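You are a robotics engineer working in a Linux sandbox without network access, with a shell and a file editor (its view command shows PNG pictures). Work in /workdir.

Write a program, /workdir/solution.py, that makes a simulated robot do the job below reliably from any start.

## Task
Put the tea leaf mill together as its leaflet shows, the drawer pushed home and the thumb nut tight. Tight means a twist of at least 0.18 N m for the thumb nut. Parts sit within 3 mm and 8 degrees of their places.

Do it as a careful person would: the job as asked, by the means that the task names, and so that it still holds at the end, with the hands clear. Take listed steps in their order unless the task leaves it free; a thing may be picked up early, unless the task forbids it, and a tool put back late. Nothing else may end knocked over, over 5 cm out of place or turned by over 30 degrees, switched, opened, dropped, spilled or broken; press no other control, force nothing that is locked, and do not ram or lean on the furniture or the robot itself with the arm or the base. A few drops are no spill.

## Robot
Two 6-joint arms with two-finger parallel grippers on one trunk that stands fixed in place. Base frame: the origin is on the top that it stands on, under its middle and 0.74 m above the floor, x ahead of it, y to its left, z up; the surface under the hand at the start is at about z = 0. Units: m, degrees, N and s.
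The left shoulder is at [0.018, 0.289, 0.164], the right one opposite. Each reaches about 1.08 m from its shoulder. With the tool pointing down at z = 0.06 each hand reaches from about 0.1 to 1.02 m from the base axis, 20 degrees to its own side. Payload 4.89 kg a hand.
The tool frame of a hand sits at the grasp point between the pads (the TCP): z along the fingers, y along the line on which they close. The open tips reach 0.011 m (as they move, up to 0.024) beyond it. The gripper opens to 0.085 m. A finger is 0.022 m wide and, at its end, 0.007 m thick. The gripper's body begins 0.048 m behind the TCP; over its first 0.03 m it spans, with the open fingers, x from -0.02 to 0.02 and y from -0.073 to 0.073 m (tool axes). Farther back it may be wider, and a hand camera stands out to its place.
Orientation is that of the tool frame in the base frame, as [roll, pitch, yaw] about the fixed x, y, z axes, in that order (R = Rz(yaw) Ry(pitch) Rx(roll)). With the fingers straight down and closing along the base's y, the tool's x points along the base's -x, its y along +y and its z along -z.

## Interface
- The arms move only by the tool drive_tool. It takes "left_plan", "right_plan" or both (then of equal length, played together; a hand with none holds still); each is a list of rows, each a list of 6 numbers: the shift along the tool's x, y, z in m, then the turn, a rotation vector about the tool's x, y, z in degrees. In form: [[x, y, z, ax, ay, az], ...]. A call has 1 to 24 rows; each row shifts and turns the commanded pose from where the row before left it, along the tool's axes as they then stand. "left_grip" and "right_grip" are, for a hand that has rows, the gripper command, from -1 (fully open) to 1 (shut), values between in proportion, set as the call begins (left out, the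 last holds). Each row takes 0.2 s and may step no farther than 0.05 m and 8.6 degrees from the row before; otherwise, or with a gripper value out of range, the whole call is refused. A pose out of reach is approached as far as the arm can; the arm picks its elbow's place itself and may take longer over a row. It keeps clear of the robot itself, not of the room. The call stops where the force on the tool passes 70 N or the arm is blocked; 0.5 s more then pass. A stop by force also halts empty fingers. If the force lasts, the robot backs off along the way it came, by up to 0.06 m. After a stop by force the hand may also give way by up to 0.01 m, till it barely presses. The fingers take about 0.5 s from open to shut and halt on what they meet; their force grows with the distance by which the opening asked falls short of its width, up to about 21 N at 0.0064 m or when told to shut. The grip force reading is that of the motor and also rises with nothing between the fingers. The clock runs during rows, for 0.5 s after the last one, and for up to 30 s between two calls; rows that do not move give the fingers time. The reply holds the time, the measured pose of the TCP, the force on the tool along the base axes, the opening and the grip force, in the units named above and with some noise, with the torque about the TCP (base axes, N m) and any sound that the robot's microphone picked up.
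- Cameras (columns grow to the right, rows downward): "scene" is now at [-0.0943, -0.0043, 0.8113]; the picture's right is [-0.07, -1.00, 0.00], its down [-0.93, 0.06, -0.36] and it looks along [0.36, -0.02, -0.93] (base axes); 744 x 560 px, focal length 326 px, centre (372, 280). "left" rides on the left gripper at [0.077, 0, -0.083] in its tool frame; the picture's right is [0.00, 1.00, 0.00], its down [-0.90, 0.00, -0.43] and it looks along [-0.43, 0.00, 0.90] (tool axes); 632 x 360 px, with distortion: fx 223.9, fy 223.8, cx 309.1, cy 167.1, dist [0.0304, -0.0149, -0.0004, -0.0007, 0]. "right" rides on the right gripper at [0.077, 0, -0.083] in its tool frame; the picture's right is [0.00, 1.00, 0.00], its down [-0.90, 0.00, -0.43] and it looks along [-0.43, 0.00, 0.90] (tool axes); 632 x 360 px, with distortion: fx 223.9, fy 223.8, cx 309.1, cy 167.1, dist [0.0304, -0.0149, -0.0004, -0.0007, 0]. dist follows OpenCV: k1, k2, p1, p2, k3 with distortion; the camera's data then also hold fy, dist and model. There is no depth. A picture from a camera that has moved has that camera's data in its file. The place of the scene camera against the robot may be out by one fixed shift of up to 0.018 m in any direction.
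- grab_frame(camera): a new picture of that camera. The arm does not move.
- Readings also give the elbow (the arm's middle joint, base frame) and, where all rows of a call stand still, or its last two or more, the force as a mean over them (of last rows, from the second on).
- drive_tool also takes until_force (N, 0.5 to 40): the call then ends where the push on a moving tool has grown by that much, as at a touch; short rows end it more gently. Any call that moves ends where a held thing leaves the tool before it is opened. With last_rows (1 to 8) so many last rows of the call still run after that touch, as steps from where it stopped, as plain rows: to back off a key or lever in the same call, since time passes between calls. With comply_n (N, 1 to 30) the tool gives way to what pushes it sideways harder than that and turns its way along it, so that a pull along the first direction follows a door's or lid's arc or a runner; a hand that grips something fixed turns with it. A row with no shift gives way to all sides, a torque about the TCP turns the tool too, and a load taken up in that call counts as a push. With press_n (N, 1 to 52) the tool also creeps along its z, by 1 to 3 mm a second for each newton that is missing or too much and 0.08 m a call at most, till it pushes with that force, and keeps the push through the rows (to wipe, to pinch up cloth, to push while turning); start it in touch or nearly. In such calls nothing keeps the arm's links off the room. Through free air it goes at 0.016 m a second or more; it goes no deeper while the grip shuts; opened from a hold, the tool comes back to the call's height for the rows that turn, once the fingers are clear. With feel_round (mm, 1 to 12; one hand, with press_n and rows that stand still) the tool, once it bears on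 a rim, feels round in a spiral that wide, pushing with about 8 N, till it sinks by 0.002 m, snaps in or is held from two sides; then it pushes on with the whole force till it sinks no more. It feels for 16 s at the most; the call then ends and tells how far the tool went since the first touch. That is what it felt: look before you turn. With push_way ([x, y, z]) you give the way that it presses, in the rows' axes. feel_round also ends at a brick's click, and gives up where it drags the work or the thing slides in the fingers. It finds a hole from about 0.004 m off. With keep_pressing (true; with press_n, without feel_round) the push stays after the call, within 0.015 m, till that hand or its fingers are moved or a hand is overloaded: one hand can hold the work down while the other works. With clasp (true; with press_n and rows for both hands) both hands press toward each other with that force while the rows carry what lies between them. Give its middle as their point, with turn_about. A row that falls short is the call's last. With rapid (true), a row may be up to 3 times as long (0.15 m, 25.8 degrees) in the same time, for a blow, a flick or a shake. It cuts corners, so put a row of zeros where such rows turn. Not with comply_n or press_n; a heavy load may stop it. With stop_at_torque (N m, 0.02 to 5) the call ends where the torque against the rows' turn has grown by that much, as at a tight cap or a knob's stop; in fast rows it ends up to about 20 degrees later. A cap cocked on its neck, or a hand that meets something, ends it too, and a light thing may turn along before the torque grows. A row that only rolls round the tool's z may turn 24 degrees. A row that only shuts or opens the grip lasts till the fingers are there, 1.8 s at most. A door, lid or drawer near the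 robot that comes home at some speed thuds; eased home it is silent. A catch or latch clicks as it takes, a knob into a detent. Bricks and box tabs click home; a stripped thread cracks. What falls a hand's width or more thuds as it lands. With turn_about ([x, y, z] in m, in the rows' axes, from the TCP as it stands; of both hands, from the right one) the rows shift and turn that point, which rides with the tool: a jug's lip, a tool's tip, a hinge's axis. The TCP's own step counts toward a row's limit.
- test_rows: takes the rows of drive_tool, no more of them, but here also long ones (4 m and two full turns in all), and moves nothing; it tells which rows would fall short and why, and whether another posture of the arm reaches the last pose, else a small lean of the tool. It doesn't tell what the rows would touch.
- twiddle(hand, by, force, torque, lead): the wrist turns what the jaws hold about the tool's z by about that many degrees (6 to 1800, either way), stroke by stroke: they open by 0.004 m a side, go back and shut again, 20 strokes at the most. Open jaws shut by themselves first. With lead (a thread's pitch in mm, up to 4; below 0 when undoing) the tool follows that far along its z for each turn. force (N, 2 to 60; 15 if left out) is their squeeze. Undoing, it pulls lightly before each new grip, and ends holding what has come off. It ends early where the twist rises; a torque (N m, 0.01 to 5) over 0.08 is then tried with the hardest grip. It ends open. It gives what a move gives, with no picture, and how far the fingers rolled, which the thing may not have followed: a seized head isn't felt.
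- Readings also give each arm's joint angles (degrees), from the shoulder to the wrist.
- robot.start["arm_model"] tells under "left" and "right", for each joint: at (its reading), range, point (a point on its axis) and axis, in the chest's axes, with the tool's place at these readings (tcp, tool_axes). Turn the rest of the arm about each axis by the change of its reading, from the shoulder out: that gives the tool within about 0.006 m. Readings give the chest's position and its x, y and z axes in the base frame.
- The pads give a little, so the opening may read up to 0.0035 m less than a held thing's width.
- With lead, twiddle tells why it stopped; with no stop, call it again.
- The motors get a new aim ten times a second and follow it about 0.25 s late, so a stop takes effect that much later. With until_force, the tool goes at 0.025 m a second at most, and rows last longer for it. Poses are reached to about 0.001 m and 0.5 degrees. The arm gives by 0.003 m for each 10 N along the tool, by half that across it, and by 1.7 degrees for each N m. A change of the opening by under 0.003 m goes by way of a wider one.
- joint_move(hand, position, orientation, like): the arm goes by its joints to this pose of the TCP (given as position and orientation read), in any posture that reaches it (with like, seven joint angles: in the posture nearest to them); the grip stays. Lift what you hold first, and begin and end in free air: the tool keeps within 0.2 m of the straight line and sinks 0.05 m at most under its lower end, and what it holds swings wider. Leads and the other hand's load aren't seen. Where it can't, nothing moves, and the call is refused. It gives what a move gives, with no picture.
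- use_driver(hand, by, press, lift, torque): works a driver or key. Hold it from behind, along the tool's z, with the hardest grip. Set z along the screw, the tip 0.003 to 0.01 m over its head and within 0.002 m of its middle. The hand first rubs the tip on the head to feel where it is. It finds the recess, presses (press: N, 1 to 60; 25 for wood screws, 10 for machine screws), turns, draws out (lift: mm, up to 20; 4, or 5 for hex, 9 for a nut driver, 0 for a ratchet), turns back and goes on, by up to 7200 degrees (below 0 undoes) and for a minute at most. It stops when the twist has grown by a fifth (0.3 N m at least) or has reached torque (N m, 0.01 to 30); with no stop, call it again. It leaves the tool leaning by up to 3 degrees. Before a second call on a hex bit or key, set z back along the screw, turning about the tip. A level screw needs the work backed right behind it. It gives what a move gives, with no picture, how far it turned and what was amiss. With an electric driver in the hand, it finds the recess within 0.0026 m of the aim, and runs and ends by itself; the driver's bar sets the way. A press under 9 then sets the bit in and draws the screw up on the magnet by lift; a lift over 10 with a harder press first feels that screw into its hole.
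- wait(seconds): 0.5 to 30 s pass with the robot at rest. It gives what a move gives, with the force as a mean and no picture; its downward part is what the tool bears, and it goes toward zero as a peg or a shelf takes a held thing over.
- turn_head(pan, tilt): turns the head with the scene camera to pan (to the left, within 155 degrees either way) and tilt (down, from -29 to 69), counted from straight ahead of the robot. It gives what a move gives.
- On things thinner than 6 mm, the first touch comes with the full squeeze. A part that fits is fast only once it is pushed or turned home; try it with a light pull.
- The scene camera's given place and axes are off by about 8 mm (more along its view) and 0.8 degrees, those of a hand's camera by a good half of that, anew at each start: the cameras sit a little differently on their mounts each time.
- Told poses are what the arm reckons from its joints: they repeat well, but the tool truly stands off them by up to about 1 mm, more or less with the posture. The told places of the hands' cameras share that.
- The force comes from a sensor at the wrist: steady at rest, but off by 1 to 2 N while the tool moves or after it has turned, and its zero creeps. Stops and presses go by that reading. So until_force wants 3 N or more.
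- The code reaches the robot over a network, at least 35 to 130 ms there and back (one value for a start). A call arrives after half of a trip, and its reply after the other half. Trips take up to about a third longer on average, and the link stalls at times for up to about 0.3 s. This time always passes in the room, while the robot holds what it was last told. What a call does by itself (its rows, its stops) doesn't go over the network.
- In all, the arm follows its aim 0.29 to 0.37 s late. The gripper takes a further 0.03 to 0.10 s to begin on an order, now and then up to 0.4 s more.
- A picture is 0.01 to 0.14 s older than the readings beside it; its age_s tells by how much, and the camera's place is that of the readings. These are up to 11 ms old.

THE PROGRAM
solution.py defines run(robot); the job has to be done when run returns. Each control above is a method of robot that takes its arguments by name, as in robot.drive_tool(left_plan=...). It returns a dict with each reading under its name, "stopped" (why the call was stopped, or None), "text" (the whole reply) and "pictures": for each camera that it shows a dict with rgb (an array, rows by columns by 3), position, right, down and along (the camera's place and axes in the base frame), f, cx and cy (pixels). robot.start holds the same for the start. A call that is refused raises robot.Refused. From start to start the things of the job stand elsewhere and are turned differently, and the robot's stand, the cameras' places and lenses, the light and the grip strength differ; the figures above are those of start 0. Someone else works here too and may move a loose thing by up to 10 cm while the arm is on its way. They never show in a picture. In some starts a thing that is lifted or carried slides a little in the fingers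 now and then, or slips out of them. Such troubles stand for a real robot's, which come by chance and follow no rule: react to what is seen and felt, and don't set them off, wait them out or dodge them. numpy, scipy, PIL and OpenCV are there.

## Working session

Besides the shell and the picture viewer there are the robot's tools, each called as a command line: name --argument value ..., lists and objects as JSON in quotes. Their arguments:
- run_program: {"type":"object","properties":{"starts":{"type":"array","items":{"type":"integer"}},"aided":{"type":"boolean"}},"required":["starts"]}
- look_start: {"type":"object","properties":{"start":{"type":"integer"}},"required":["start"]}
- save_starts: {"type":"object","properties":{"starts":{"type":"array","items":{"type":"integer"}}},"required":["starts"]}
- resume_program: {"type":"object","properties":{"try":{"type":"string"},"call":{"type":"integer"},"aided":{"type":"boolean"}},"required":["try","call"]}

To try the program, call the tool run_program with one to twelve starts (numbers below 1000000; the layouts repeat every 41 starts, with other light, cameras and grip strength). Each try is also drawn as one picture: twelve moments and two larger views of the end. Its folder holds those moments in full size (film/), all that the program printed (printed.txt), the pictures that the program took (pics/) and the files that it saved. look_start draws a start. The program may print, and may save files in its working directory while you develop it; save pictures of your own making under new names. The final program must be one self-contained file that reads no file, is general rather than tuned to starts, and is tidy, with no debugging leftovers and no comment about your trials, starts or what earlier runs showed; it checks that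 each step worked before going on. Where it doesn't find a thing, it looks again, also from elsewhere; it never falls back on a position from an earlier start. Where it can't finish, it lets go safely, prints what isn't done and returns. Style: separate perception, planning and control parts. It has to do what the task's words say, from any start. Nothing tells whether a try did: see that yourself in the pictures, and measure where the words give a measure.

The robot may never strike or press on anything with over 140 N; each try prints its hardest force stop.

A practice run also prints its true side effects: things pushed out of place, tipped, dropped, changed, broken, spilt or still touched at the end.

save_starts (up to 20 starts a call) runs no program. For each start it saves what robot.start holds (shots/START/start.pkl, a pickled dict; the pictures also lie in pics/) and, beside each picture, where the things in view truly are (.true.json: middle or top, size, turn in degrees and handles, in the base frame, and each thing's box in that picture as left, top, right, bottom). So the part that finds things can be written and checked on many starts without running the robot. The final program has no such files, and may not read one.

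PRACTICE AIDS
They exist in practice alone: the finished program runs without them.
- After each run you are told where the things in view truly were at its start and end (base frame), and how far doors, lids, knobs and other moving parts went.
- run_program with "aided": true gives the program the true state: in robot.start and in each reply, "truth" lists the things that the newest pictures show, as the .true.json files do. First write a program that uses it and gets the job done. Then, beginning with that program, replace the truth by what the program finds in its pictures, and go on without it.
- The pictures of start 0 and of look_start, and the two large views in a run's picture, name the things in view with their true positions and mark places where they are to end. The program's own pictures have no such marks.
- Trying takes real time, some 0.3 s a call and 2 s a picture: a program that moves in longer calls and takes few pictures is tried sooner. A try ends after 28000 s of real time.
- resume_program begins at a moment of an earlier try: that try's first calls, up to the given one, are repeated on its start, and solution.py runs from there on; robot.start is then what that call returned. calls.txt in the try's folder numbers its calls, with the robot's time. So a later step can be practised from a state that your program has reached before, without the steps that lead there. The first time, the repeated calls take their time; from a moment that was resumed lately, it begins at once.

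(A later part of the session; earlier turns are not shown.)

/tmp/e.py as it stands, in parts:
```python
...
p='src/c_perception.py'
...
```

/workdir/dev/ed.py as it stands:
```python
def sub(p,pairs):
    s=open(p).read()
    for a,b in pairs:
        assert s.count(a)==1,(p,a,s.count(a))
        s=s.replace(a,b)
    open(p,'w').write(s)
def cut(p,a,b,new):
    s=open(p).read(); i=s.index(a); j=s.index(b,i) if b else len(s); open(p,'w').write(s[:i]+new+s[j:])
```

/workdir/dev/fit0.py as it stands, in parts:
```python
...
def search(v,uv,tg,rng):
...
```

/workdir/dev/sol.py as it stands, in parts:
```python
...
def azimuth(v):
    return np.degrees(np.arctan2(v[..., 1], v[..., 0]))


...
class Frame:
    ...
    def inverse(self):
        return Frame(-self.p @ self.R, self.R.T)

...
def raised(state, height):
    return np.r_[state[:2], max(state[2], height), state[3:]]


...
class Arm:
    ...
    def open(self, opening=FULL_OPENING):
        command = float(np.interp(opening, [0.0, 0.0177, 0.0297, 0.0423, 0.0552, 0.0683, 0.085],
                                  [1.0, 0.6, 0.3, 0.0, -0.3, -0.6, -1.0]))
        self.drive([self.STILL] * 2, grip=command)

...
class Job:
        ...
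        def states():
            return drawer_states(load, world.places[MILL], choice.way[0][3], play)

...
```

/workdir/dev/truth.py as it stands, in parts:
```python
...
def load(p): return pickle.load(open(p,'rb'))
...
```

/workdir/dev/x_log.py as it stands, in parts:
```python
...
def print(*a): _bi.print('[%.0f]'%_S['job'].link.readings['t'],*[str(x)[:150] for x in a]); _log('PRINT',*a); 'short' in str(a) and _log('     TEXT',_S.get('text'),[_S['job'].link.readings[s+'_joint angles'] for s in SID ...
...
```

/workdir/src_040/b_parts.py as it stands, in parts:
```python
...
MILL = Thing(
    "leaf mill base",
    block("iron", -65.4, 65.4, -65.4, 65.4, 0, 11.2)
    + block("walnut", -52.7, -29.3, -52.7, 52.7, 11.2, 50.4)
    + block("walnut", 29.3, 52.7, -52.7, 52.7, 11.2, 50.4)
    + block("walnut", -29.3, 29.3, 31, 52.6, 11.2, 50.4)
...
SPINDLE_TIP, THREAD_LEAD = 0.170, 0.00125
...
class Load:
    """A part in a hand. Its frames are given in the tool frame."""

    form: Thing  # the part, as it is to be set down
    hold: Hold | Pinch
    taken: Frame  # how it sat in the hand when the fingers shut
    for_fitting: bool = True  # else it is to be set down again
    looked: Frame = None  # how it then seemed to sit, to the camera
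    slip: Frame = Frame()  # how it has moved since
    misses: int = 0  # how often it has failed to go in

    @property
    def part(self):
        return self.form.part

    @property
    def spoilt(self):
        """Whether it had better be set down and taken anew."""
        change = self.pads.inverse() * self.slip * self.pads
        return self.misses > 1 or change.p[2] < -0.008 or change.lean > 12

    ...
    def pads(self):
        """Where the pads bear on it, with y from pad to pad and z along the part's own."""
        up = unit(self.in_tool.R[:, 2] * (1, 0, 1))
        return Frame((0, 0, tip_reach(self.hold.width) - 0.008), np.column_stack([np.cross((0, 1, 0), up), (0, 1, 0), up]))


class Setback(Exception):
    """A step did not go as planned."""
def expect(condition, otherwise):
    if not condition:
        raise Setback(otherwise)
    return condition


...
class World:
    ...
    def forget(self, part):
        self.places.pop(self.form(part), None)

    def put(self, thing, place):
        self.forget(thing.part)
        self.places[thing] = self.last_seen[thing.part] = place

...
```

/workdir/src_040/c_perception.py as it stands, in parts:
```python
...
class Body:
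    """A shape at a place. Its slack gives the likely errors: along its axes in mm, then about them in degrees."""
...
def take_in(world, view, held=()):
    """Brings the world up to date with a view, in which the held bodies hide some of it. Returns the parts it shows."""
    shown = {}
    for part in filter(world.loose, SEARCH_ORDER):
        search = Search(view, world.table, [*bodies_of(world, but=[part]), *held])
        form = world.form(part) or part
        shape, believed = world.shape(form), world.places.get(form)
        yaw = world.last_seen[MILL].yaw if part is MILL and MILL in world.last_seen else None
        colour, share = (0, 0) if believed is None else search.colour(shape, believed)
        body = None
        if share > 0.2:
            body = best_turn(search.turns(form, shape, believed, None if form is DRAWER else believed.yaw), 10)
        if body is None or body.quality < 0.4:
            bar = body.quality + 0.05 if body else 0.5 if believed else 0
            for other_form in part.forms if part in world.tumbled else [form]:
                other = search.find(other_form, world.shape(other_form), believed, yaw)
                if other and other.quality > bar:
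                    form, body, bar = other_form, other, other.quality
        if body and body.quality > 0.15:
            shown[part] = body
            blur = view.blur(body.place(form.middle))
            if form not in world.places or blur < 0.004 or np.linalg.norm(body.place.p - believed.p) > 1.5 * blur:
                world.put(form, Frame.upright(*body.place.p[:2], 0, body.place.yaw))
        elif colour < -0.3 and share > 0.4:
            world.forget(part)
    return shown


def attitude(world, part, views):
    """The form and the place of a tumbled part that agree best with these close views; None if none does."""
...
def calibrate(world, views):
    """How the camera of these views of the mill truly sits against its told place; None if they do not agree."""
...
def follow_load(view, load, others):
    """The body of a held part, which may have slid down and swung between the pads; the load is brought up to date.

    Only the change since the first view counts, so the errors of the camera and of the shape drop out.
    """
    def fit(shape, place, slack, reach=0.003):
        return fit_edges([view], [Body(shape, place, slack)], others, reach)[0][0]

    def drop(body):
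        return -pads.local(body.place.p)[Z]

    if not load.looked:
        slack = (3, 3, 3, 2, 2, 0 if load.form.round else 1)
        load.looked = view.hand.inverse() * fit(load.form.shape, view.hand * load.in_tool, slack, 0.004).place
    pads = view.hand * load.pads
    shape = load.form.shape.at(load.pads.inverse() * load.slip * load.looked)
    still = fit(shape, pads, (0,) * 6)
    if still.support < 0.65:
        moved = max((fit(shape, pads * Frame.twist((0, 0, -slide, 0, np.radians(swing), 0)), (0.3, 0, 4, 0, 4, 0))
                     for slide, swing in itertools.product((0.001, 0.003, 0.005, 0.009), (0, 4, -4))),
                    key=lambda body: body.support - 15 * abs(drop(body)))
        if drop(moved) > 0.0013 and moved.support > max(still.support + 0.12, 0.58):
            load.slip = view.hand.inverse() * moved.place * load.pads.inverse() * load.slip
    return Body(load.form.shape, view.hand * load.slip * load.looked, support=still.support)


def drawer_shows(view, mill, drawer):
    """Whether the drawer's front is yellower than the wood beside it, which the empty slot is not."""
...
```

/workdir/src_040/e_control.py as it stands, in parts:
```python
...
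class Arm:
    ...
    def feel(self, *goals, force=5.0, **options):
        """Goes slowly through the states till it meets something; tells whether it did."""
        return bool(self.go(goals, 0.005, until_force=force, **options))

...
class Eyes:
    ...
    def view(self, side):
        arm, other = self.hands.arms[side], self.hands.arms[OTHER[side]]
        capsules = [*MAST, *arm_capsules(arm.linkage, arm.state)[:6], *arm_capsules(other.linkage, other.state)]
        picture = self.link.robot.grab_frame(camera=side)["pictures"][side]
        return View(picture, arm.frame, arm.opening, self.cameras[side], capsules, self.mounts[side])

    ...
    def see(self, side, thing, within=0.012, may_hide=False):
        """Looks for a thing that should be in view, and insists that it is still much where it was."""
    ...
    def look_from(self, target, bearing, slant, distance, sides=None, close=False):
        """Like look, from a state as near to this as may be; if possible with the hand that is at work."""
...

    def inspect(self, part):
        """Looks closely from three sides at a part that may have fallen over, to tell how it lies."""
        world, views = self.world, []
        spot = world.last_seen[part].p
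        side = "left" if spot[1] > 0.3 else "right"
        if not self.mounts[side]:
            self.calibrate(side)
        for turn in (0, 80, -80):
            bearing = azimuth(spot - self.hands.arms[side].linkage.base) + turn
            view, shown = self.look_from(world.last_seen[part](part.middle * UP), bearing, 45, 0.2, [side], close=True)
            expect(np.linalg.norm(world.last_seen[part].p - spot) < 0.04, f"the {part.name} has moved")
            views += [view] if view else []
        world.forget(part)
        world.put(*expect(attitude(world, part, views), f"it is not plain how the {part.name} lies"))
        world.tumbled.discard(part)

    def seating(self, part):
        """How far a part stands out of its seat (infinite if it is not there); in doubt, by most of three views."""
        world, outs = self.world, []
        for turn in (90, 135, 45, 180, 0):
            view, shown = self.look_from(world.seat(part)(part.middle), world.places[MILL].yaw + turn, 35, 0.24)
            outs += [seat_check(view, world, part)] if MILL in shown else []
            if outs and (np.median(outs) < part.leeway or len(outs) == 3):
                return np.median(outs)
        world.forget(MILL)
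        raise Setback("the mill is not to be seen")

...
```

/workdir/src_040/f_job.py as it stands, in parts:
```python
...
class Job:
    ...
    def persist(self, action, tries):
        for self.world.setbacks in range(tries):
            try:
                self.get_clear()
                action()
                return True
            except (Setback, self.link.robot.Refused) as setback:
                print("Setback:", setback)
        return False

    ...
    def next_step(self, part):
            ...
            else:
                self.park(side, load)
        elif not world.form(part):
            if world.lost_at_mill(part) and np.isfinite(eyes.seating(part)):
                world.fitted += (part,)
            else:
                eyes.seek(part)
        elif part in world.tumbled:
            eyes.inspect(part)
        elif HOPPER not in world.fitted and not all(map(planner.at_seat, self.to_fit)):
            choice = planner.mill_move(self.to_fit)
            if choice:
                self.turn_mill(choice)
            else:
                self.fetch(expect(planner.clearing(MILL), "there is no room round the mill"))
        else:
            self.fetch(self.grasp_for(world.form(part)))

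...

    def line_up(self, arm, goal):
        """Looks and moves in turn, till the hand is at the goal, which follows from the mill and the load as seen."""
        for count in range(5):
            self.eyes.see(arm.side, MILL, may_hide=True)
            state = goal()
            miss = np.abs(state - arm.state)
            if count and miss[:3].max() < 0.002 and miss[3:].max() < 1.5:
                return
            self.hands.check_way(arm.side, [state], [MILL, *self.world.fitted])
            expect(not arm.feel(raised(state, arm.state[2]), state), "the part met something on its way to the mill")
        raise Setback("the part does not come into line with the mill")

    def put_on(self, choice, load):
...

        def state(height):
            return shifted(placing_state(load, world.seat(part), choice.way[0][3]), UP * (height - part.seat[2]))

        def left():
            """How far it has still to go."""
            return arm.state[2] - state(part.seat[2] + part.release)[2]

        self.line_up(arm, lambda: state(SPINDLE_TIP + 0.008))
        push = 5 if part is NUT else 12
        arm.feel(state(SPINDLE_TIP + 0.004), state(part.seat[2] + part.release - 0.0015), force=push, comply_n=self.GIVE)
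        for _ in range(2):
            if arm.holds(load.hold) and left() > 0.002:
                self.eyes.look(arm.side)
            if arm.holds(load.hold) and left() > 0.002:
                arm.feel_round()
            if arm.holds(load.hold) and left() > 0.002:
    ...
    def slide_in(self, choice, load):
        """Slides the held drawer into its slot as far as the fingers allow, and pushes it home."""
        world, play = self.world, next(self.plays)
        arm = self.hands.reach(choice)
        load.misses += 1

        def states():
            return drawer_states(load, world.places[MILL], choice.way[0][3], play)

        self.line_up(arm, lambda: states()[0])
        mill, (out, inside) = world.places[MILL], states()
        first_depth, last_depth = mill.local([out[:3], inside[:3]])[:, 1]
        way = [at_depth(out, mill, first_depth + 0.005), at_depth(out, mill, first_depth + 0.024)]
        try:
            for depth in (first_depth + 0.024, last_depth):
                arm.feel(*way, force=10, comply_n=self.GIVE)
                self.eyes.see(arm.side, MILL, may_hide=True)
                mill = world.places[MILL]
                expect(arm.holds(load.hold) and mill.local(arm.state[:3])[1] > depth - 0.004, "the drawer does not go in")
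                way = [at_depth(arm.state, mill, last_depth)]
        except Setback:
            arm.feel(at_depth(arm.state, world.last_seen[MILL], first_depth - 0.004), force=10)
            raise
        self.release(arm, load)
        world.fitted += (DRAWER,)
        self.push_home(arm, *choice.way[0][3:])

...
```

View /workdir/m.png

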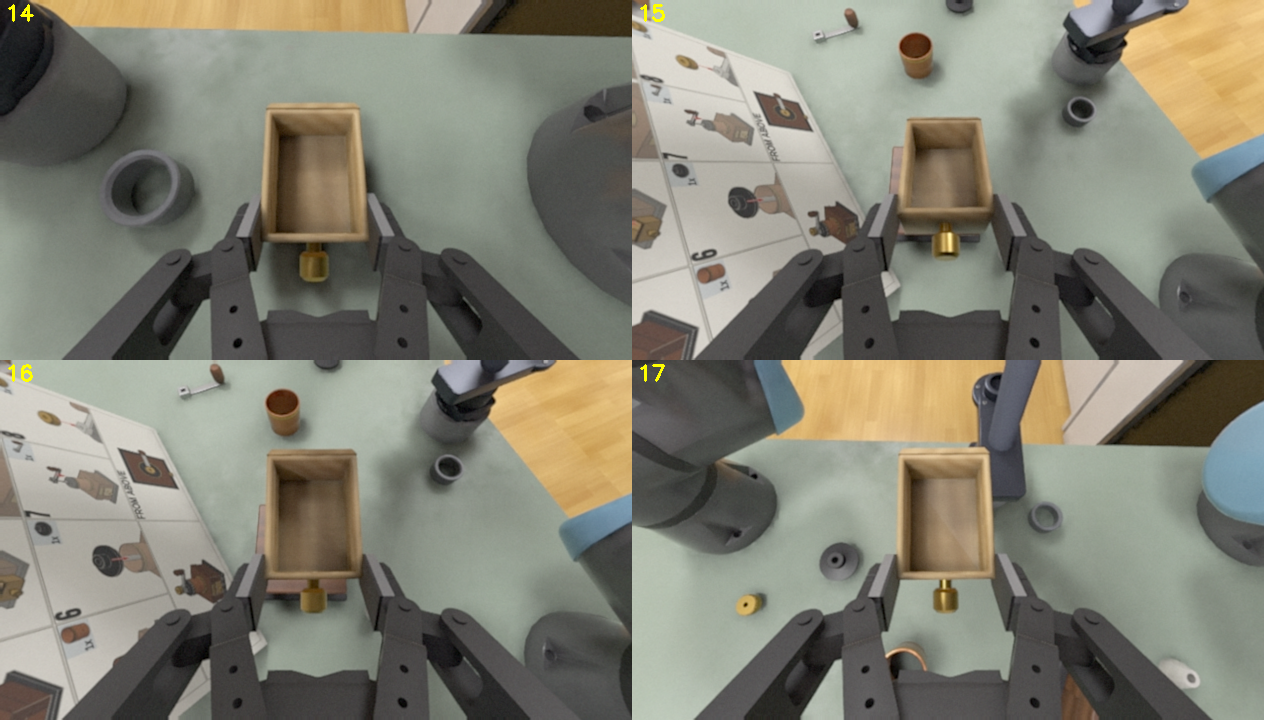

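```bash
cd /workdir && cat > dev/t_x.py <<'E'
import glob,re,collections
cnt=collections.Counter()
for f in sorted(glob.glob('runs/03[2-9]_*/log.txt')+glob.glob('runs/040_*/log.txt')):
    step=None;k=0;pic=None
    for l in open(f):
        if l.startswith('>> '): step=l.split()[1]; part=l.split()[-1]; k=0
        m=re.search(r'picture (v\d+)',l)
        if m: pic=m.group(1)
        m=re.search(r'load: +s([\d.]+) slip (\[.*?\]) (.*)',l)
        if m and float(m.group(1))<0.5: print(f[5:-8],pic,step,part,m.group(1),m.group(2),m.group(3))
        if 'shown:' in l and step in('put_on','slide_in'):
            m=re.search(r'base c(\S+) s(\S+) v(\S+)',l)
            cnt[part,min(k,2),bool(m)]+=1
            if k==0 and not m: print('   UNSEEN',f[5:-8],pic,part)
            k+=1
for k in sorted(cnt): print(k,cnt[k])
E
python3 dev/t_x.py
```

```text
   UNSEEN 032_start12 v036 hopper
   UNSEEN 032_start13 v036 ring
   UNSEEN 032_start13 v043 hopper
   UNSEEN 032_start15 v045 ring
   UNSEEN 032_start16 v040 hopper
   UNSEEN 032_start2 v043 lid
   UNSEEN 032_start21 v047 hopper
   UNSEEN 032_start6 v015 drawer
037_start22 v027 slide_in drawer 0.49 [-0.5, -2.4, -2.4] true-used [-12.9, 5.0, 17.5] tilt 26/0
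037_start22 v028 slide_in drawer 0.48 [-0.5, -2.4, -2.4] true-used [-12.8, 5.5, 18.1] tilt 26/0
037_start22 v030 slide_in drawer 0.46 [-0.5, -2.4, -2.4] true-used [-12.5, 4.5, 17.5] tilt 26/0
037_start22 v031 slide_in drawer 0.49 [-0.5, -2.4, -2.4] true-used [-12.8, 4.9, 18.4] tilt 26/0
   UNSEEN 037_start22 v031 drawer
037_start22 v032 slide_in drawer 0.47 [-0.5, -2.4, -2.4] true-used [-12.6, 5.2, 18.0] tilt 27/0
037_start22 v033 park drawer 0.42 [-0.5, -2.4, -2.4] true-used [-8.6, 11.0, 18.2] tilt 26/0
   UNSEEN 037_start24 v048 lid
   UNSEEN 037_start25 v015 drawer
037_start25 v016 slide_in drawer 0.40 [0.0, 0.0, 0.0] true-used [-6.8, 11.6, 17.4] tilt 27/0
037_start25 v017 slide_in drawer 0.32 [0.0, 0.0, 0.0] true-used [-6.2, 10.8, 18.7] tilt 29/0
037_start25 v018 slide_in drawer 0.37 [0.0, 0.0, 0.0] true-used [-6.1, 10.4, 18.9] tilt 30/0
   UNSEEN 037_start25 v039 ring
   UNSEEN 037_start25 v052 lid
   UNSEEN 037_start27 v044 lid
   UNSEEN 037_start38 v048 hopper
   UNSEEN 037_start38 v054 lid
   UNSEEN 037_start6 v015 drawer
   UNSEEN 037_start6 v036 ring
   UNSEEN 037_start6 v049 lid
   UNSEEN 038_start0 v012 drawer
   UNSEEN 038_start0 v037 hopper
038_start31 v020 slide_in drawer 0.30 [0.2, 0.0, 7.0] true-used [0.6, -0.9, -192.6] tilt 0/0
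   UNSEEN 038_start31 v053 ring
   UNSEEN 038_start36 v026 ring
   UNSEEN 038_start37 v038 ring
   UNSEEN 038_start37 v044 hopper
   UNSEEN 039_start10 v034 ring
   UNSEEN 039_start14 v048 hopper
039_start22 v064 put_on lid 0.40 [-0.1, -4.1, 0.2] true-used [-0.4, 0.4, -0.1] tilt 0/0
   UNSEEN 039_start25 v050 lid
   UNSEEN 039_start3 v044 ring
   UNSEEN 039_start3 v050 hopper
   UNSEEN 039_start5 v039 lid
039_start7 v015 slide_in drawer 0.48 [-0.1, -2.2, -2.4] true-used [-0.2, -1.6, 0.9] tilt 4/2
   UNSEEN 039_start7 v035 hopper
   UNSEEN 039_start7 v041 lid
   UNSEEN 039_start72 v033 ring
039_start9 v022 park drawer 0.37 [0.0, 0.0, 0.0] true-used [-2.4, -0.1, -1.4] tilt 3/0
040_start47 v015 slide_in drawer 0.24 [0.0, 0.0, 0.0] true-used [-4.0, -8.5, -16.8] tilt 18/1
   UNSEEN 040_start47 v015 drawer
040_start47 v016 slide_in drawer 0.32 [0.0, 0.0, 0.0] true-used [-5.4, -13.8, -6.1] tilt 5/0
   UNSEEN 040_start47 v016 drawer
040_start47 v017 park drawer 0.24 [0.0, 0.0, 0.0] true-used [-14.9, -0.7, -5.9] tilt 6/0
   UNSEEN 040_start47 v056 ring
   UNSEEN 040_start53 v038 hopper
   UNSEEN 040_start54 v039 hopper
040_start55 v020 slide_in drawer 0.40 [-0.1, -1.7, -3.9] true-used [-0.8, 1.4, 0.6] tilt 4/4
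   UNSEEN 040_start55 v051 hopper
   UNSEEN 040_start56 v046 lid
   UNSEEN 040_start57 v040 hopper
040_start62 v015 park drawer 0.37 [0.0, 0.0, 0.0] true-used [-0.2, -0.7, -0.6] tilt 3/0
   UNSEEN 040_start62 v020 drawer
   UNSEEN 040_start62 v054 hopper
   UNSEEN 040_start77 v026 ring
('cone', 0, True) 56
('cone', 1, True) 56
('crank', 0, True) 54
('crank', 1, True) 54
('crank', 2, True) 24
('drawer', 0, False) 8
('drawer', 0, True) 62
('drawer', 1, True) 65
('drawer', 2, False) 3
('drawer', 2, True) 133
('hopper', 0, False) 15
('hopper', 0, True) 41
('hopper', 1, False) 14
('hopper', 1, True) 42
('hopper', 2, True) 2
('lid', 0, False) 10
('lid', 0, True) 46
('lid', 1, False) 3
('lid', 1, True) 53
('lid', 2, False) 1
('nut', 0, True) 54
('nut', 1, True) 54
('nut', 2, True) 24
('ring', 0, False) 12
('ring', 0, True) 47
('ring', 1, False) 6
('ring', 1, True) 52
('ring', 2, True) 21
```

```bash
cd /workdir && cat > dev/t_x.py <<'E'
import glob,re,pickle,numpy as np
for r in sorted(glob.glob('runs/03[2-9]_*')+glob.glob('runs/040_*')):
    try: f=open(r+'/states.pkl','rb'); pickle.load(f)
    except Exception: continue
    prev={}; out=[]
    L=open(r+'/log.txt').read().split('\n'); steps={}; cur=None
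    for l in L:
        if l.startswith('>> '): cur=l.split()[1]+':'+l.split()[-1]
        m=re.match(r'  #(\d+) ',l)
        if m: steps[int(m.group(1))]=cur
    while True:
        try: n,s=pickle.load(f)
        except EOFError: break
        for k,t in s['known'].items():
            c=np.array(t['centre'])
            if k in prev and c[2]<0.1 and abs(c[2]-prev[k][2])<0.002 and t['tilt']<3 and np.linalg.norm(c-prev[k])>0.02 and not any(l['part']==k for l in s['loads'].values()):
                out.append('%s #%d %.0fmm fitted %d in %s'%(k.split()[-1],n,1000*np.linalg.norm(c-prev[k]),len(s['fitted']),steps.get(n)))
            prev[k]=c
    print(r[5:],' ; '.join(out))
E
python3 dev/t_x.py
```

```text
032_start12 drawer #80 41mm fitted 1 in None
032_start13 base #46 63mm fitted 0 in find_front:find_front ; drawer #109 37mm fitted 1 in None
032_start15 drawer #75 50mm fitted 0 in take:drawer ; drawer #150 39mm fitted 1 in None ; lid #283 53mm fitted 4 in take:lid
032_start16 drawer #99 40mm fitted 1 in None
032_start17 drawer #57 38mm fitted 1 in None
032_start18 drawer #104 81mm fitted 0 in take:drawer ; drawer #137 38mm fitted 1 in None
032_start19 
032_start2 base #42 35mm fitted 0 in None ; drawer #98 40mm fitted 1 in None ; nut #243 65mm fitted 6 in take:nut
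032_start20 drawer #79 39mm fitted 1 in None
032_start21 base #24 65mm fitted 0 in calibrate:right ; base #48 34mm fitted 0 in None ; drawer #134 39mm fitted 1 in None
032_start6 drawer #83 36mm fitted 1 in None
032_start8 drawer #41 67mm fitted 0 in None ; drawer #95 40mm fitted 1 in None
033_start19 
034_start19 
035_start19 
036_start19 
037_start19 drawer #96 41mm fitted 1 in None
037_start22 base #60 35mm fitted 0 in turn_mill:0.015 ; base #80 52mm fitted 0 in None ; drawer #231 39mm fitted 1 in None
037_start23 drawer #88 40mm fitted 1 in None ; crank #214 100mm fitted 5 in None
037_start24 drawer #102 39mm fitted 1 in None
037_start25 base #37 35mm fitted 0 in None ; base #71 23mm fitted 0 in slide_in:drawer ; base #73 34mm fitted 0 in slide_in:drawer ; ring #73 25mm fitted 0 in slide_in:drawer ; drawer #485 37mm fitted 7 in None
037_start27 drawer #78 38mm fitted 1 in None
037_start28 drawer #55 66mm fitted 0 in take:drawer ; drawer #88 40mm fitted 1 in None
037_start29 drawer #87 39mm fitted 1 in None
037_start34 base #36 35mm fitted 0 in turn_mill:0.015 ; drawer #137 42mm fitted 1 in None
037_start38 drawer #96 72mm fitted 0 in take:drawer ; drawer #130 39mm fitted 1 in None
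037_start6 drawer #130 38mm fitted 1 in None
037_start8 drawer #57 39mm fitted 1 in None ; ring #102 39mm fitted 2 in take:ring ; ring #141 67mm fitted 2 in take:ring ; ring #142 20mm fitted 2 in take:ring ; ring #143 21mm fitted 2 in take:ring
038_start0 drawer #66 35mm fitted 1 in None
038_start22 base #60 34mm fitted 0 in turn_mill:0.015
038_start25 drawer #65 60mm fitted 0 in take:drawer
038_start26 drawer #83 39mm fitted 1 in None ; hopper #155 58mm fitted 3 in take:hopper
038_start30 drawer #59 39mm fitted 1 in None
038_start31 drawer #144 39mm fitted 1 in None
038_start32 drawer #75 60mm fitted 0 in take:drawer ; base #89 33mm fitted 0 in turn_mill:0.015 ; drawer #130 40mm fitted 1 in None
038_start33 drawer #53 73mm fitted 0 in take:drawer ; drawer #86 40mm fitted 1 in None
038_start35 drawer #80 40mm fitted 1 in None
038_start36 drawer #59 39mm fitted 1 in None ; hopper #126 54mm fitted 3 in take:hopper ; hopper #127 26mm fitted 3 in take:hopper
038_start37 drawer #97 39mm fitted 1 in None
038_start39 drawer #69 75mm fitted 0 in take:drawer ; drawer #131 38mm fitted 1 in None
039_start1 base #24 60mm fitted 0 in calibrate:right ; drawer #68 39mm fitted 1 in None
039_start10 drawer #93 38mm fitted 1 in None
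039_start11 drawer #36 100mm fitted 0 in take:drawer ; drawer #88 38mm fitted 1 in None
039_start14 drawer #71 66mm fitted 0 in take:drawer ; drawer #133 40mm fitted 1 in None
039_start22 base #24 81mm fitted 0 in calibrate:right ; drawer #165 39mm fitted 1 in None
039_start25 drawer #115 39mm fitted 1 in None
039_start3 base #48 98mm fitted 0 in None ; base #118 33mm fitted 0 in turn_mill:0.015 ; drawer #154 38mm fitted 1 in None
039_start4 drawer #42 77mm fitted 0 in take:drawer ; drawer #73 40mm fitted 1 in None
039_start5 drawer #54 39mm fitted 1 in None
039_start7 drawer #80 39mm fitted 1 in None
039_start72 base #37 23mm fitted 0 in None ; drawer #76 40mm fitted 1 in None
039_start9 drawer #133 39mm fitted 1 in None
040_start47 base #59 85mm fitted 0 in take:drawer ; drawer #161 39mm fitted 1 in None
040_start53 base #24 72mm fitted 0 in calibrate:right ; drawer #93 40mm fitted 1 in None
040_start54 drawer #98 40mm fitted 1 in None
040_start55 drawer #97 37mm fitted 1 in None
040_start56 drawer #101 38mm fitted 1 in None
040_start57 drawer #97 38mm fitted 1 in None
040_start58 drawer #55 39mm fitted 1 in None ; cone #70 59mm fitted 1 in take:cone
040_start60 base #36 70mm fitted 0 in turn_mill:0.015 ; base #47 31mm fitted 0 in None ; drawer #84 40mm fitted 1 in None
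040_start62 drawer #103 37mm fitted 1 in None ; crank #287 86mm fitted 5 in take:crank
040_start63 base #65 35mm fitted 0 in turn_mill:0.015 ; drawer #148 40mm fitted 1 in None ; hopper #235 53mm fitted 3 in take:hopper
040_start66 base #24 57mm fitted 0 in calibrate:right ; base #48 31mm fitted 0 in None ; drawer #116 41mm fitted 1 in None
040_start77 drawer #59 40mm fitted 1 in None
```

```bash
cd /workdir && cat > dev/e1.py <<'E'
from ed import *
sub('src/c_perception.py',[
('''            bar = body.quality + 0.05 if body else 0.5 if believed else 0
''','''            bar, least_merit = (body.quality + 0.05, body.merit) if body else (0.5 if believed else 0, -np.inf)
'''),
('''                if other and other.quality > bar:
''','''                if other and other.quality > bar and other.merit > least_merit:
'''),
('''            load.slip = view.hand.inverse() * moved.place * load.pads.inverse() * load.slip
    return Body(load.form.shape, view.hand * load.slip * load.looked, support=still.support)
''','''            load.slip = view.hand.inverse() * moved.place * load.pads.inverse() * load.slip
        elif still.support < 0.42:
            load.askew = True
    return Body(load.form.shape, view.hand * load.slip * load.looked, support=still.support)
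'''),
])
sub('src/b_parts.py',[
('''    misses: int = 0  # how often it has failed to go in
''','''    askew: bool = False  # it has moved too far for the camera to follow
    misses: int = 0  # how often it has failed to go in
'''),
("return self.misses > 1 or change.p[2]","return self.askew or self.misses > 1 or change.p[2]"),
])
cut('src/e_control.py','    def inspect(self, part):','    def seating(self, part):','''    def inspect(self, form):
        """Looks closely from three sides at a part that may have fallen over, to tell how it lies."""
        world, part = self.world, form.part
        spot = world.places[form](form.middle)
        side = "left" if spot[1] > 0.3 else "right"
        if not self.mounts[side]:
            self.calibrate(side)
        bearing = azimuth(spot - self.hands.arms[side].linkage.base) + (0, 25, -25)[world.setbacks % 3]
        views = [self.look_from(spot, bearing + turn, 45, 0.2, [side], close=True)[0] for turn in (0, 80, -80)]
        world.forget(part)
        form, place = expect(attitude(world, part, [*filter(None, views)]), f"it is not plain how the {part.name} lies")
        world.put(form, place)
        if np.linalg.norm(place(form.middle) - spot) < 0.05:  # else the views were aimed beside it
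            world.tumbled.discard(part)

''')
sub('src/f_job.py',[
("            eyes.inspect(part)\n","            eyes.inspect(world.form(part))\n"),
("except (Setback, self.link.robot.Refused) as setback:","except (Setback, self.link.robot.Refused, ValueError) as setback:  # the last from too little in a picture"),
('''    def line_up(self, arm, goal):''','''    def line_up(self, arm, load, goal):'''),
('''            self.eyes.see(arm.side, MILL, may_hide=True)
            state = goal()
''','''            self.eyes.see(arm.side, MILL, may_hide=True)
            expect(not load.askew, f"the {load.part.name} sits askew in the fingers")
            state = goal()
'''),
('''            expect(not arm.feel(raised(state, arm.state[2]), state), "the part met something on its way to the mill")
        raise Setback("the part does not come into line with the mill")
''','''            if arm.feel(raised(state, arm.state[2]), state):
                self.world.forget(MILL)  # it may have been moved while the load hid it
                raise Setback(f"the {load.part.name} met something on its way to the mill")
        raise Setback(f"the {load.part.name} does not come into line with the mill")
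'''),
("self.line_up(arm, lambda: state(SPINDLE_TIP + 0.008))","self.line_up(arm, load, lambda: state(SPINDLE_TIP + 0.008))"),
("self.line_up(arm, lambda: states()[0])","self.line_up(arm, load, lambda: states()[0])"),
])
E
cat dev/ed.py; python3 dev/e1.py; cat dev/mock.py | head -150
```

```text
def sub(p,pairs):
    s=open(p).read()
    for a,b in pairs:
        assert s.count(a)==1,(p,a,s.count(a))
        s=s.replace(a,b)
    open(p,'w').write(s)
def cut(p,a,b,new):
    s=open(p).read(); i=s.index(a); j=s.index(b,i) if b else len(s); open(p,'w').write(s[:i]+new+s[j:])
"""Kinematic mock: runs Job with perfect perception, to test the planning. mock.py seed[f] starts (f: a part falls over)"""
import sol
from truth import *
import sys,time,traceback
class Refused(Exception): pass
def nm(t): return t.name.split()[-1]+('' if t is t.part else '(%s%d)'%('XYZ'[t.axis],t.angle))
class Robot:
    Refused=Refused
    def __init__(s,n,seed):
        d=load(f'/workdir/shots/{n}/start.pkl'); s.r=d; s.start=s.r; s.T=true_world(shot_things(n)).places; s.wall=EDGES[n]+0.02; s.t=0; s.calls=0
        s.rng=np.random.default_rng(seed*100+n); s.seed=seed; s.held=None; s.ev=[]; s.F={t:t for t in (*SEARCH_ORDER,LEAFLET)}; s.cpu=0; s.last=time.process_time()
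        for t in SEARCH_ORDER:
            if t not in s.T: s.T[t]=Frame.upright(0.4,-0.4); s.ev.append('made-up '+t.name)
    def shove(s,t,form=None):
        for _ in range(200):
            P=s.T[t]; Q=Frame.upright(*(P.p+heading(s.rng.uniform(0,360))*(s.rng.uniform(0,.08) if form else s.rng.uniform(.05,.1)))[:2],0,P.yaw+s.rng.uniform(-15,15)*(12 if form else 1)); pts=Q(np.vstack([(form or s.F[t]).shape.vertices,(form or s.F[t]).shape.samples[0]]))
            if min(thing_distance(s.F[o],p.local(pts)).min() for o,p in s.T.items() if o is not t)>0.01 and pts[:,0].min()>0.06 and pts[:,1].max()<s.wall-.06 and min(np.linalg.norm((pts-(0.018,y,0))[:,:2],axis=1).min() for y in(-.289,.289))>.1:
                s.T[t]=Q; s.F[t]=form or s.F[t]; s.ev.append(('FALL ' if form else 'shove ')+nm(s.F[t])); return
    def frame(s,h): return Frame(s.r[h+'_position'],Rotation.from_euler('xyz',s.r[h+'_orientation'],degrees=True).as_matrix())
    def drive_tool(s,**k):
        s.cpu=max(s.cpu,time.process_time()-s.last)
        h='left' if 'left_plan' in k else 'right'; F=s.frame(h); s.calls+=1
        for row in k[h+'_plan']:
            assert np.linalg.norm(row[:3])<=.05 and np.linalg.norm(row[3:])<=(24 if not any(row[:5]) else 8.6),row
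            F=F*Frame(row[:3],Rotation.from_rotvec(row[3:],degrees=True).as_matrix())
        s.t+=.7+.2*len(k[h+'_plan']); s.r=dict(s.r); s.r[h+'_position']=F.p; s.r[h+'_orientation']=Rotation.from_matrix(F.R).as_euler('xyz',degrees=True); s.r['stopped']='torque' if 'stop_at_torque' in k else None
        if s.held and s.held[0]==h:
            t=s.held[1]
            if t is s.faller and F.p[2]>0.1:
                s.faller=None; s.held=None; s.r[h+'_opening']=0.0; s.r['stopped']='left the tool'; s.shove(t,t.forms[1+s.rng.integers(len(t.falls))])
            else: s.T[t]=F*s.held[2]
        if h+'_grip' in k:
            g=k[h+'_grip']; s.r[h+'_opening']=float(np.interp(-g,[-1,-.6,-.3,0,.3,.6,1],[0.0,0.0177,0.0297,0.0423,0.0552,0.0683,0.085]))
            if g==1 and s.want:
                f,w,taken=s.want; t=f.part; s.want=None; H=F.inverse()*s.T[t]*s.F[t].inner*f.inner.inverse()
                s.held=(h,t,taken if s.F[t].round else H); s.F[t]=f; s.r[h+'_opening']=w
            elif g<1 and s.held:
                t=s.held[1]; s.held=None
                if s.T[t].lean>2: s.ev.append('LEAN %.0f'%s.T[t].lean)
                s.T[t]=Frame.upright(*s.T[t].p[:2],0,s.T[t].yaw); s.F[t]=s.F[t].settled
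        s.last=time.process_time()
        return s.r
    def test_rows(s,**k): return {'text':''}
    def twiddle(s,**k): return {**s.r,'stopped':'torque asked'}
class V:
    def __init__(s,frame): s.frame=frame
    def table_bounds(s): return np.array([[-.09,-.55],[.73,R.wall-.02]])
def _view(self,side): return V(self.hands.arms[side].frame*Frame(CAMERA_IN_TOOL,np.array([[0,1,0],[-.9,0,-.43],[-.43,0,.9]]).T))
def _take_in(world,view,held=()):
    shown={}
    def inview(t,P): q=view.frame.local(P(t.shape.samples[0])); return np.mean((q[:,2]>0)&(abs(q[:,0]/q[:,2])<1.3)&(abs(q[:,1]/q[:,2]-.06)<.8))>.3
    for t in filter(world.loose,SEARCH_ORDER):
        f=R.F[t]
        if inview(f,R.T[t]): world.put(f,R.T[t]); shown[t]=Body(f.shape,R.T[t])
        elif world.form(t) and inview(world.form(t),world.places[world.form(t)]): world.forget(t)
    return shown
sol.Eyes.view=_view; sol.take_in=_take_in; sol.follow_load=lambda v,l,o:None; sol.calibrate=lambda w,v:Frame(); sol.slot_signs=lambda v,m:0; sol.front_of=lambda s:0
sol.find_leaflet=lambda v:R.T[LEAFLET]; sol.seat_check=lambda v,w,p:0.0 if p in w.fitted else np.inf; sol.attitude=lambda w,p,v:(R.F[p],R.T[p]) if v else None
sol.print=lambda *a:R.ev.append('!'+' '.join(map(str,a)).replace('Setback: ',''))
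def wrapm(cls,name,f):
    g=getattr(cls,name)
    def h(self,*a,**k): f(self,*a,**k); return g(self,*a,**k)
    setattr(cls,name,h)
def _take(self,c,l):
    R.want=(l.form,l.hold.width,l.taken)
    if R.seed and l.part is R.when: R.when=None; R.shove(R.what)
    if c.side=='left' or not l.for_fitting or c.way[0][2]<.2 or c.rest[3]*LINKS[OTHER[c.side]].side<-10 and abs(c.rest-self.hands.arms[OTHER[c.side]].state).max()>.01: R.ev.append('%s:%s%s%s%s'%(nm(l.form),c.side[0],'' if l.for_fitting else ' relay t%d'%c.way[0][4],' low' if c.way[0][2]<.2 else '',' rest%d'%c.rest[3] if c.rest[3]*LINKS[OTHER[c.side]].side<-10 else ''))
def _turn(self,c): R.want=(MILL,.007,None); R.ev.append('turn %s %d'%(c.side[0],c.way[-1][3]-c.way[0][3]))
wrapm(Job,'take',_take); wrapm(Job,'turn_mill',_turn)
wrapm(Eyes,'seek',lambda s,t:R.ev.append('seek '+t.name.split()[-1]))
_m=load('/workdir/shots/0/start.pkl'); LINKS={h:Linkage(_m['arm_model'][h],np.array(_m['chest position'])) for h in SIDES}
Job.SETBACKS=5
def one(n,seed,falls=False):
    global R
    R=Robot(n,seed); R.want=None; R.when=STEPS[R.rng.integers(7)] if R.rng.random()<.5 else DRAWER; R.what=MILL if R.rng.random()<.6 else R.when; t0=time.process_time()
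    R.faller=STEPS[(n+seed)%7] if falls else None
    try: sol.run(R)
    except Exception: R.ev.append(traceback.format_exc()[-900:])
    print(n,'t%.0f c%d cpu%.0f/%.0f'%(R.t,R.calls,time.process_time()-t0,R.cpu),' | '.join(k if len(g)==1 else '%s x%d'%(k,len(g)) for k,g in((k,list(g)) for k,g in itertools.groupby(R.ev))),flush=True)
if __name__=='__main__':
    seed=int(sys.argv[1].rstrip('f'))
    for n in (range(sys.argv[2]=='odd',40,2) if sys.argv[2] in('odd','even') else map(int,sys.argv[2:])): one(n,seed,sys.argv[1][-1]=='f')
```

```bash
cd /workdir && grep -ho "FIRST s[0-9.]*" runs/03[2-9]_*/log.txt runs/040_*/log.txt | sort | uniq -c | head -8; cat dev/build.py; python3 dev/build.py; export OMP_NUM_THREADS=1; (timeout 500 python3 dev/mock.py 5f even > /tmp/m1.txt &  timeout 500 python3 dev/mock.py 5f odd > /tmp/m2.txt; wait); cat /tmp/m1.txt /tmp/m2.txt | cut -c1-220
```

```text
      1 FIRST s0.53
      1 FIRST s0.59
      2 FIRST s0.60
      1 FIRST s0.61
      2 FIRST s0.63
      2 FIRST s0.64
      4 FIRST s0.65
      5 FIRST s0.66
import sys,glob
parts=sorted(glob.glob('/workdir/src/[a-z]_*.py'))
src=''.join(open(p).read() for p in parts)
open('/workdir/dev/sol.py','w').write(src)
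if len(sys.argv)>1:
    extra=''.join('\n\n'+open(a).read() for a in sys.argv[1:] if a!='final')
    open('/workdir/solution.py','w').write(src+extra)
0 t436 c162 cpu13/2 shove drawer | drawer:r low rest-30 | !the powder drawer has moved | drawer:r low rest-30 | FALL crank(Y-162) | !left the tool | seek crank | crank(Y-62):r relay t-57
2 t550 c203 cpu15/2 turn r 0 | drawer:r low rest-30 | FALL drawer(X-180) | !left the tool | seek drawer | drawer(X-80):r relay t35 | drawer:r relay t35 | shove ring | !the burr ring has moved
4 t467 c174 cpu12/2 shove base | cone:r low rest-30 | FALL ring(X90) | !left the tool | seek ring | ring:r relay t35 | crank:r relay t-32
6 t596 c211 cpu15/2 turn r 50 | drawer:r low rest-30 | FALL lid(X144) | !left the tool | seek lid | lid(X54):l relay t27 | lid:r relay t35 | nut:r relay t-32
8 t498 c179 cpu10/2 shove base | FALL nut(X180) | !left the tool | seek nut | nut(X80):r relay t-57 | nut:r relay t-55
10 t632 c219 cpu18/3 turn r 25 | shove base | drawer:r relay t-32 | seek base | FALL cone(X180) | !left the tool | seek cone | cone(X80):r relay t35 | cone(X15):r relay t-32 | lid:r relay t-50 | crank:l
12 t550 c201 cpu11/2 turn r 25 | FALL hopper(X180) | !left the tool | seek hopper | hopper(X80):r relay t-65 | hopper:r relay t35 | nut:r relay t-50
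14 t552 c194 cpu14/2 made-up copper hopper | turn r -25 | shove drawer | drawer:r relay t0 | !the powder drawer has moved | drawer:r relay t0 | crank:l low | FALL crank(Y-162) | !left the tool | seek crank | crank(Y-62):
16 t554 c194 cpu15/2 turn r -50 | drawer:r relay t-32 | FALL drawer(Y90) | !left the tool | seek drawer | drawer(Y90):r relay t0 | drawer:r relay t-55
18 t536 c189 cpu12/2 made-up copper hopper | turn r 25 | drawer:r relay t0 low | drawer:l | FALL ring(X90) | !left the tool | seek ring | ring:r relay t35
20 t531 c186 cpu10/1 drawer:l | FALL lid(X144) | !left the tool | seek lid | lid(X54):r relay t27 | lid:r relay t35
22 t566 c202 cpu10/1 turn r -25 | drawer:l low | shove ring | !the burr ring has moved | FALL nut(X180) | !left the tool | seek nut | nut(X90):r relay t-63 | nut:r relay t-55
24 t638 c227 cpu18/4 turn r -50 | drawer:r relay t0 | shove base | FALL cone(X110) | !left the tool | seek cone | cone(X110):r relay t0 low rest-30 | cone(X35):r relay t-40 | ring:r rest-30
26 t502 c177 cpu8/1 drawer:r relay t0 | shove base | !the leaf mill base has moved | FALL hopper(X90) | !left the tool | seek hopper | hopper:r relay t-55
28 t554 c193 cpu13/1 turn r -50 | shove base | crank:r relay t0 | FALL crank(Y-162) | !left the tool | seek crank | crank(Y-162):r relay t-32 | crank(Y-72):r relay t27 | crank:l | nut:l low rest30
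30 t538 c197 cpu11/3 shove base | FALL drawer(X-180) | !left the tool | seek drawer | crank:r relay t-50 | turn r 0 | drawer(X-90):r relay t27 | drawer:r relay t27
32 t495 c184 cpu20/7 turn r -25 | drawer:l | cone:r rest-30 | FALL ring(X90) | !left the tool | seek ring | !there is no clear way | seek ring | ring:r relay t-55
34 t572 c208 cpu14/2 turn r 0 | shove base | drawer:r low | !the leaf mill base has moved | FALL lid(X180) | !left the tool | seek lid | lid(X80):r relay t35 | lid(X15):r relay t27 | crank:l low rest30 | nut:r relay t-32
36 t356 c139 cpu9/1 cone:r low rest-30 | crank:r relay t0 rest-29 | nut:r relay t-50 rest-29 | FALL nut(X90) | !left the tool | seek nut | !the thumb nut cannot be reached where it seems to be | seek nut | !the thumb nut
38 t511 c181 cpu7/1 turn r 80 | shove drawer | !the powder drawer has moved | drawer:r relay t0 | FALL cone(X110) | !left the tool | seek cone | cone(X20):r relay t35
1 t511 c178 cpu10/1 shove drawer | drawer:l | !the powder drawer has moved | nut:l low rest30 | FALL nut(X90) | !left the tool | seek nut | nut:r relay t35
3 t540 c196 cpu17/4 turn r 25 | drawer:r relay t0 low | drawer:l | FALL cone(X90) | !left the tool | seek cone | cone(X15):r relay t-32 low rest-30 | shove crank | !the mill crank has moved
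5 t462 c172 cpu11/2 shove drawer | drawer:r low | !the powder drawer has moved | drawer:r relay t-32 | drawer:r low | FALL hopper(X90) | !left the tool | seek hopper | hopper(X15):r relay t-32
7 t506 c180 cpu14/2 made-up hopper lid | made-up thumb nut | turn r -50 | shove base | FALL crank(X90) | !left the tool | seek crank | crank:l relay t27 low rest30
9 t606 c218 cpu27/6 turn r -25 | drawer:l relay t-32 | FALL drawer(Y-90) | !left the tool | seek drawer | drawer(Y-90):r relay t-50 | drawer:r relay t35 | shove hopper | !the copper hopper has moved | nut:r relay t-50
11 t556 c194 cpu18/5 shove base | FALL ring(X90) | !left the tool | seek ring | ring(X90):r relay t0 low | ring(X15):l relay t27 | crank:l low
13 t485 c170 cpu11/3 turn r -50 | drawer:l | shove base | FALL lid(X90) | !left the tool | seek lid | lid(X15):r relay t27
15 t507 c183 cpu22/11 turn r -25 | shove base | drawer:r relay t-32 | seek base | cone:r rest-30 | FALL nut(X90) | !left the tool | seek nut | nut:r relay t35
17 t535 c191 cpu12/1 shove base | !something is in the way | turn r -25 | drawer:r relay t0 | drawer:l | FALL cone(X90) | !left the tool | seek cone | cone:r relay t27
19 t559 c201 cpu12/2 turn r 50 | drawer:r relay t0 | drawer:l | FALL hopper(X90) | !left the tool | seek hopper | hopper:r relay t-55 | lid:r relay t-50
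21 t572 c207 cpu49/36 made-up thumb nut | turn r -25 | shove base | drawer:r relay t0 | drawer:r low | !the leaf mill base has moved | turn r 0 | drawer:r relay t0 | drawer:r low | FALL crank(Y-162) | !left the tool | se
23 t474 c175 cpu11/2 drawer:l | FALL drawer(Y-90) | !left the tool | seek drawer | drawer:r relay t27 low | crank:r relay t0
25 t530 c191 cpu15/3 turn r 25 | shove base | drawer:l relay t-32 | turn r 25 | FALL ring(X90) | !left the tool | seek ring | ring(X15):r relay t-32
27 t611 c217 cpu11/1 shove base | drawer:r relay t0 | FALL lid(X180) | !left the tool | seek lid | lid(X80):r relay t35 | lid:l relay t35 | nut:r relay t-32
29 t526 c185 cpu6/0 made-up hopper lid | turn r 80 | shove hopper | !the copper hopper has moved | nut:l | FALL nut(X90) | !left the tool | seek nut | nut:r relay t-47 | nut:l
31 t518 c178 cpu7/1 turn r -25 | shove drawer | !the powder drawer has moved | FALL cone(X110) | !left the tool | seek cone | cone(X20):r relay t35 | ring:l | nut:l
33 t545 c199 cpu12/1 turn r -25 | shove drawer | !the powder drawer has moved | FALL hopper(X90) | !left the tool | seek hopper | hopper(X90):r relay t-32 | hopper:r relay t27 | nut:l low rest30
35 t529 c186 cpu8/0 turn r 25 | shove base | crank:l low | FALL crank(X90) | !left the tool | seek crank | crank:r relay t-55
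37 t631 c218 cpu16/2 turn r 25 | drawer:l relay t0 | FALL drawer(Y-90) | !left the tool | seek drawer | drawer(Y-90):l relay t0 | turn r -80 | drawer:l relay t35 | drawer:l | ring:l
39 t599 c219 cpu13/2 turn r 25 | drawer:l | FALL ring(X90) | !left the tool | seek ring | ring(X90):r relay t0 low | ring(X15):r relay t27 | shove lid | !the hopper lid has moved | nut:r relay t-32
```

```bash
cd /workdir && grep -h "Not done" /tmp/m1.txt /tmp/m2.txt | cut -c1-600; python3 dev/build.py dev/x_log.py; rm -rf src_041; cp -r src src_041
```

```text
36 t356 c139 cpu9/1 cone:r low rest-30 | crank:r relay t0 rest-29 | nut:r relay t-50 rest-29 | FALL nut(X90) | !left the tool | seek nut | !the thumb nut cannot be reached where it seems to be | seek nut | !the thumb nut cannot be reached where it seems to be | seek nut | !the thumb nut cannot be reached where it seems to be | seek nut | !the thumb nut cannot be reached where it seems to be | !Not done: thumb nut
```

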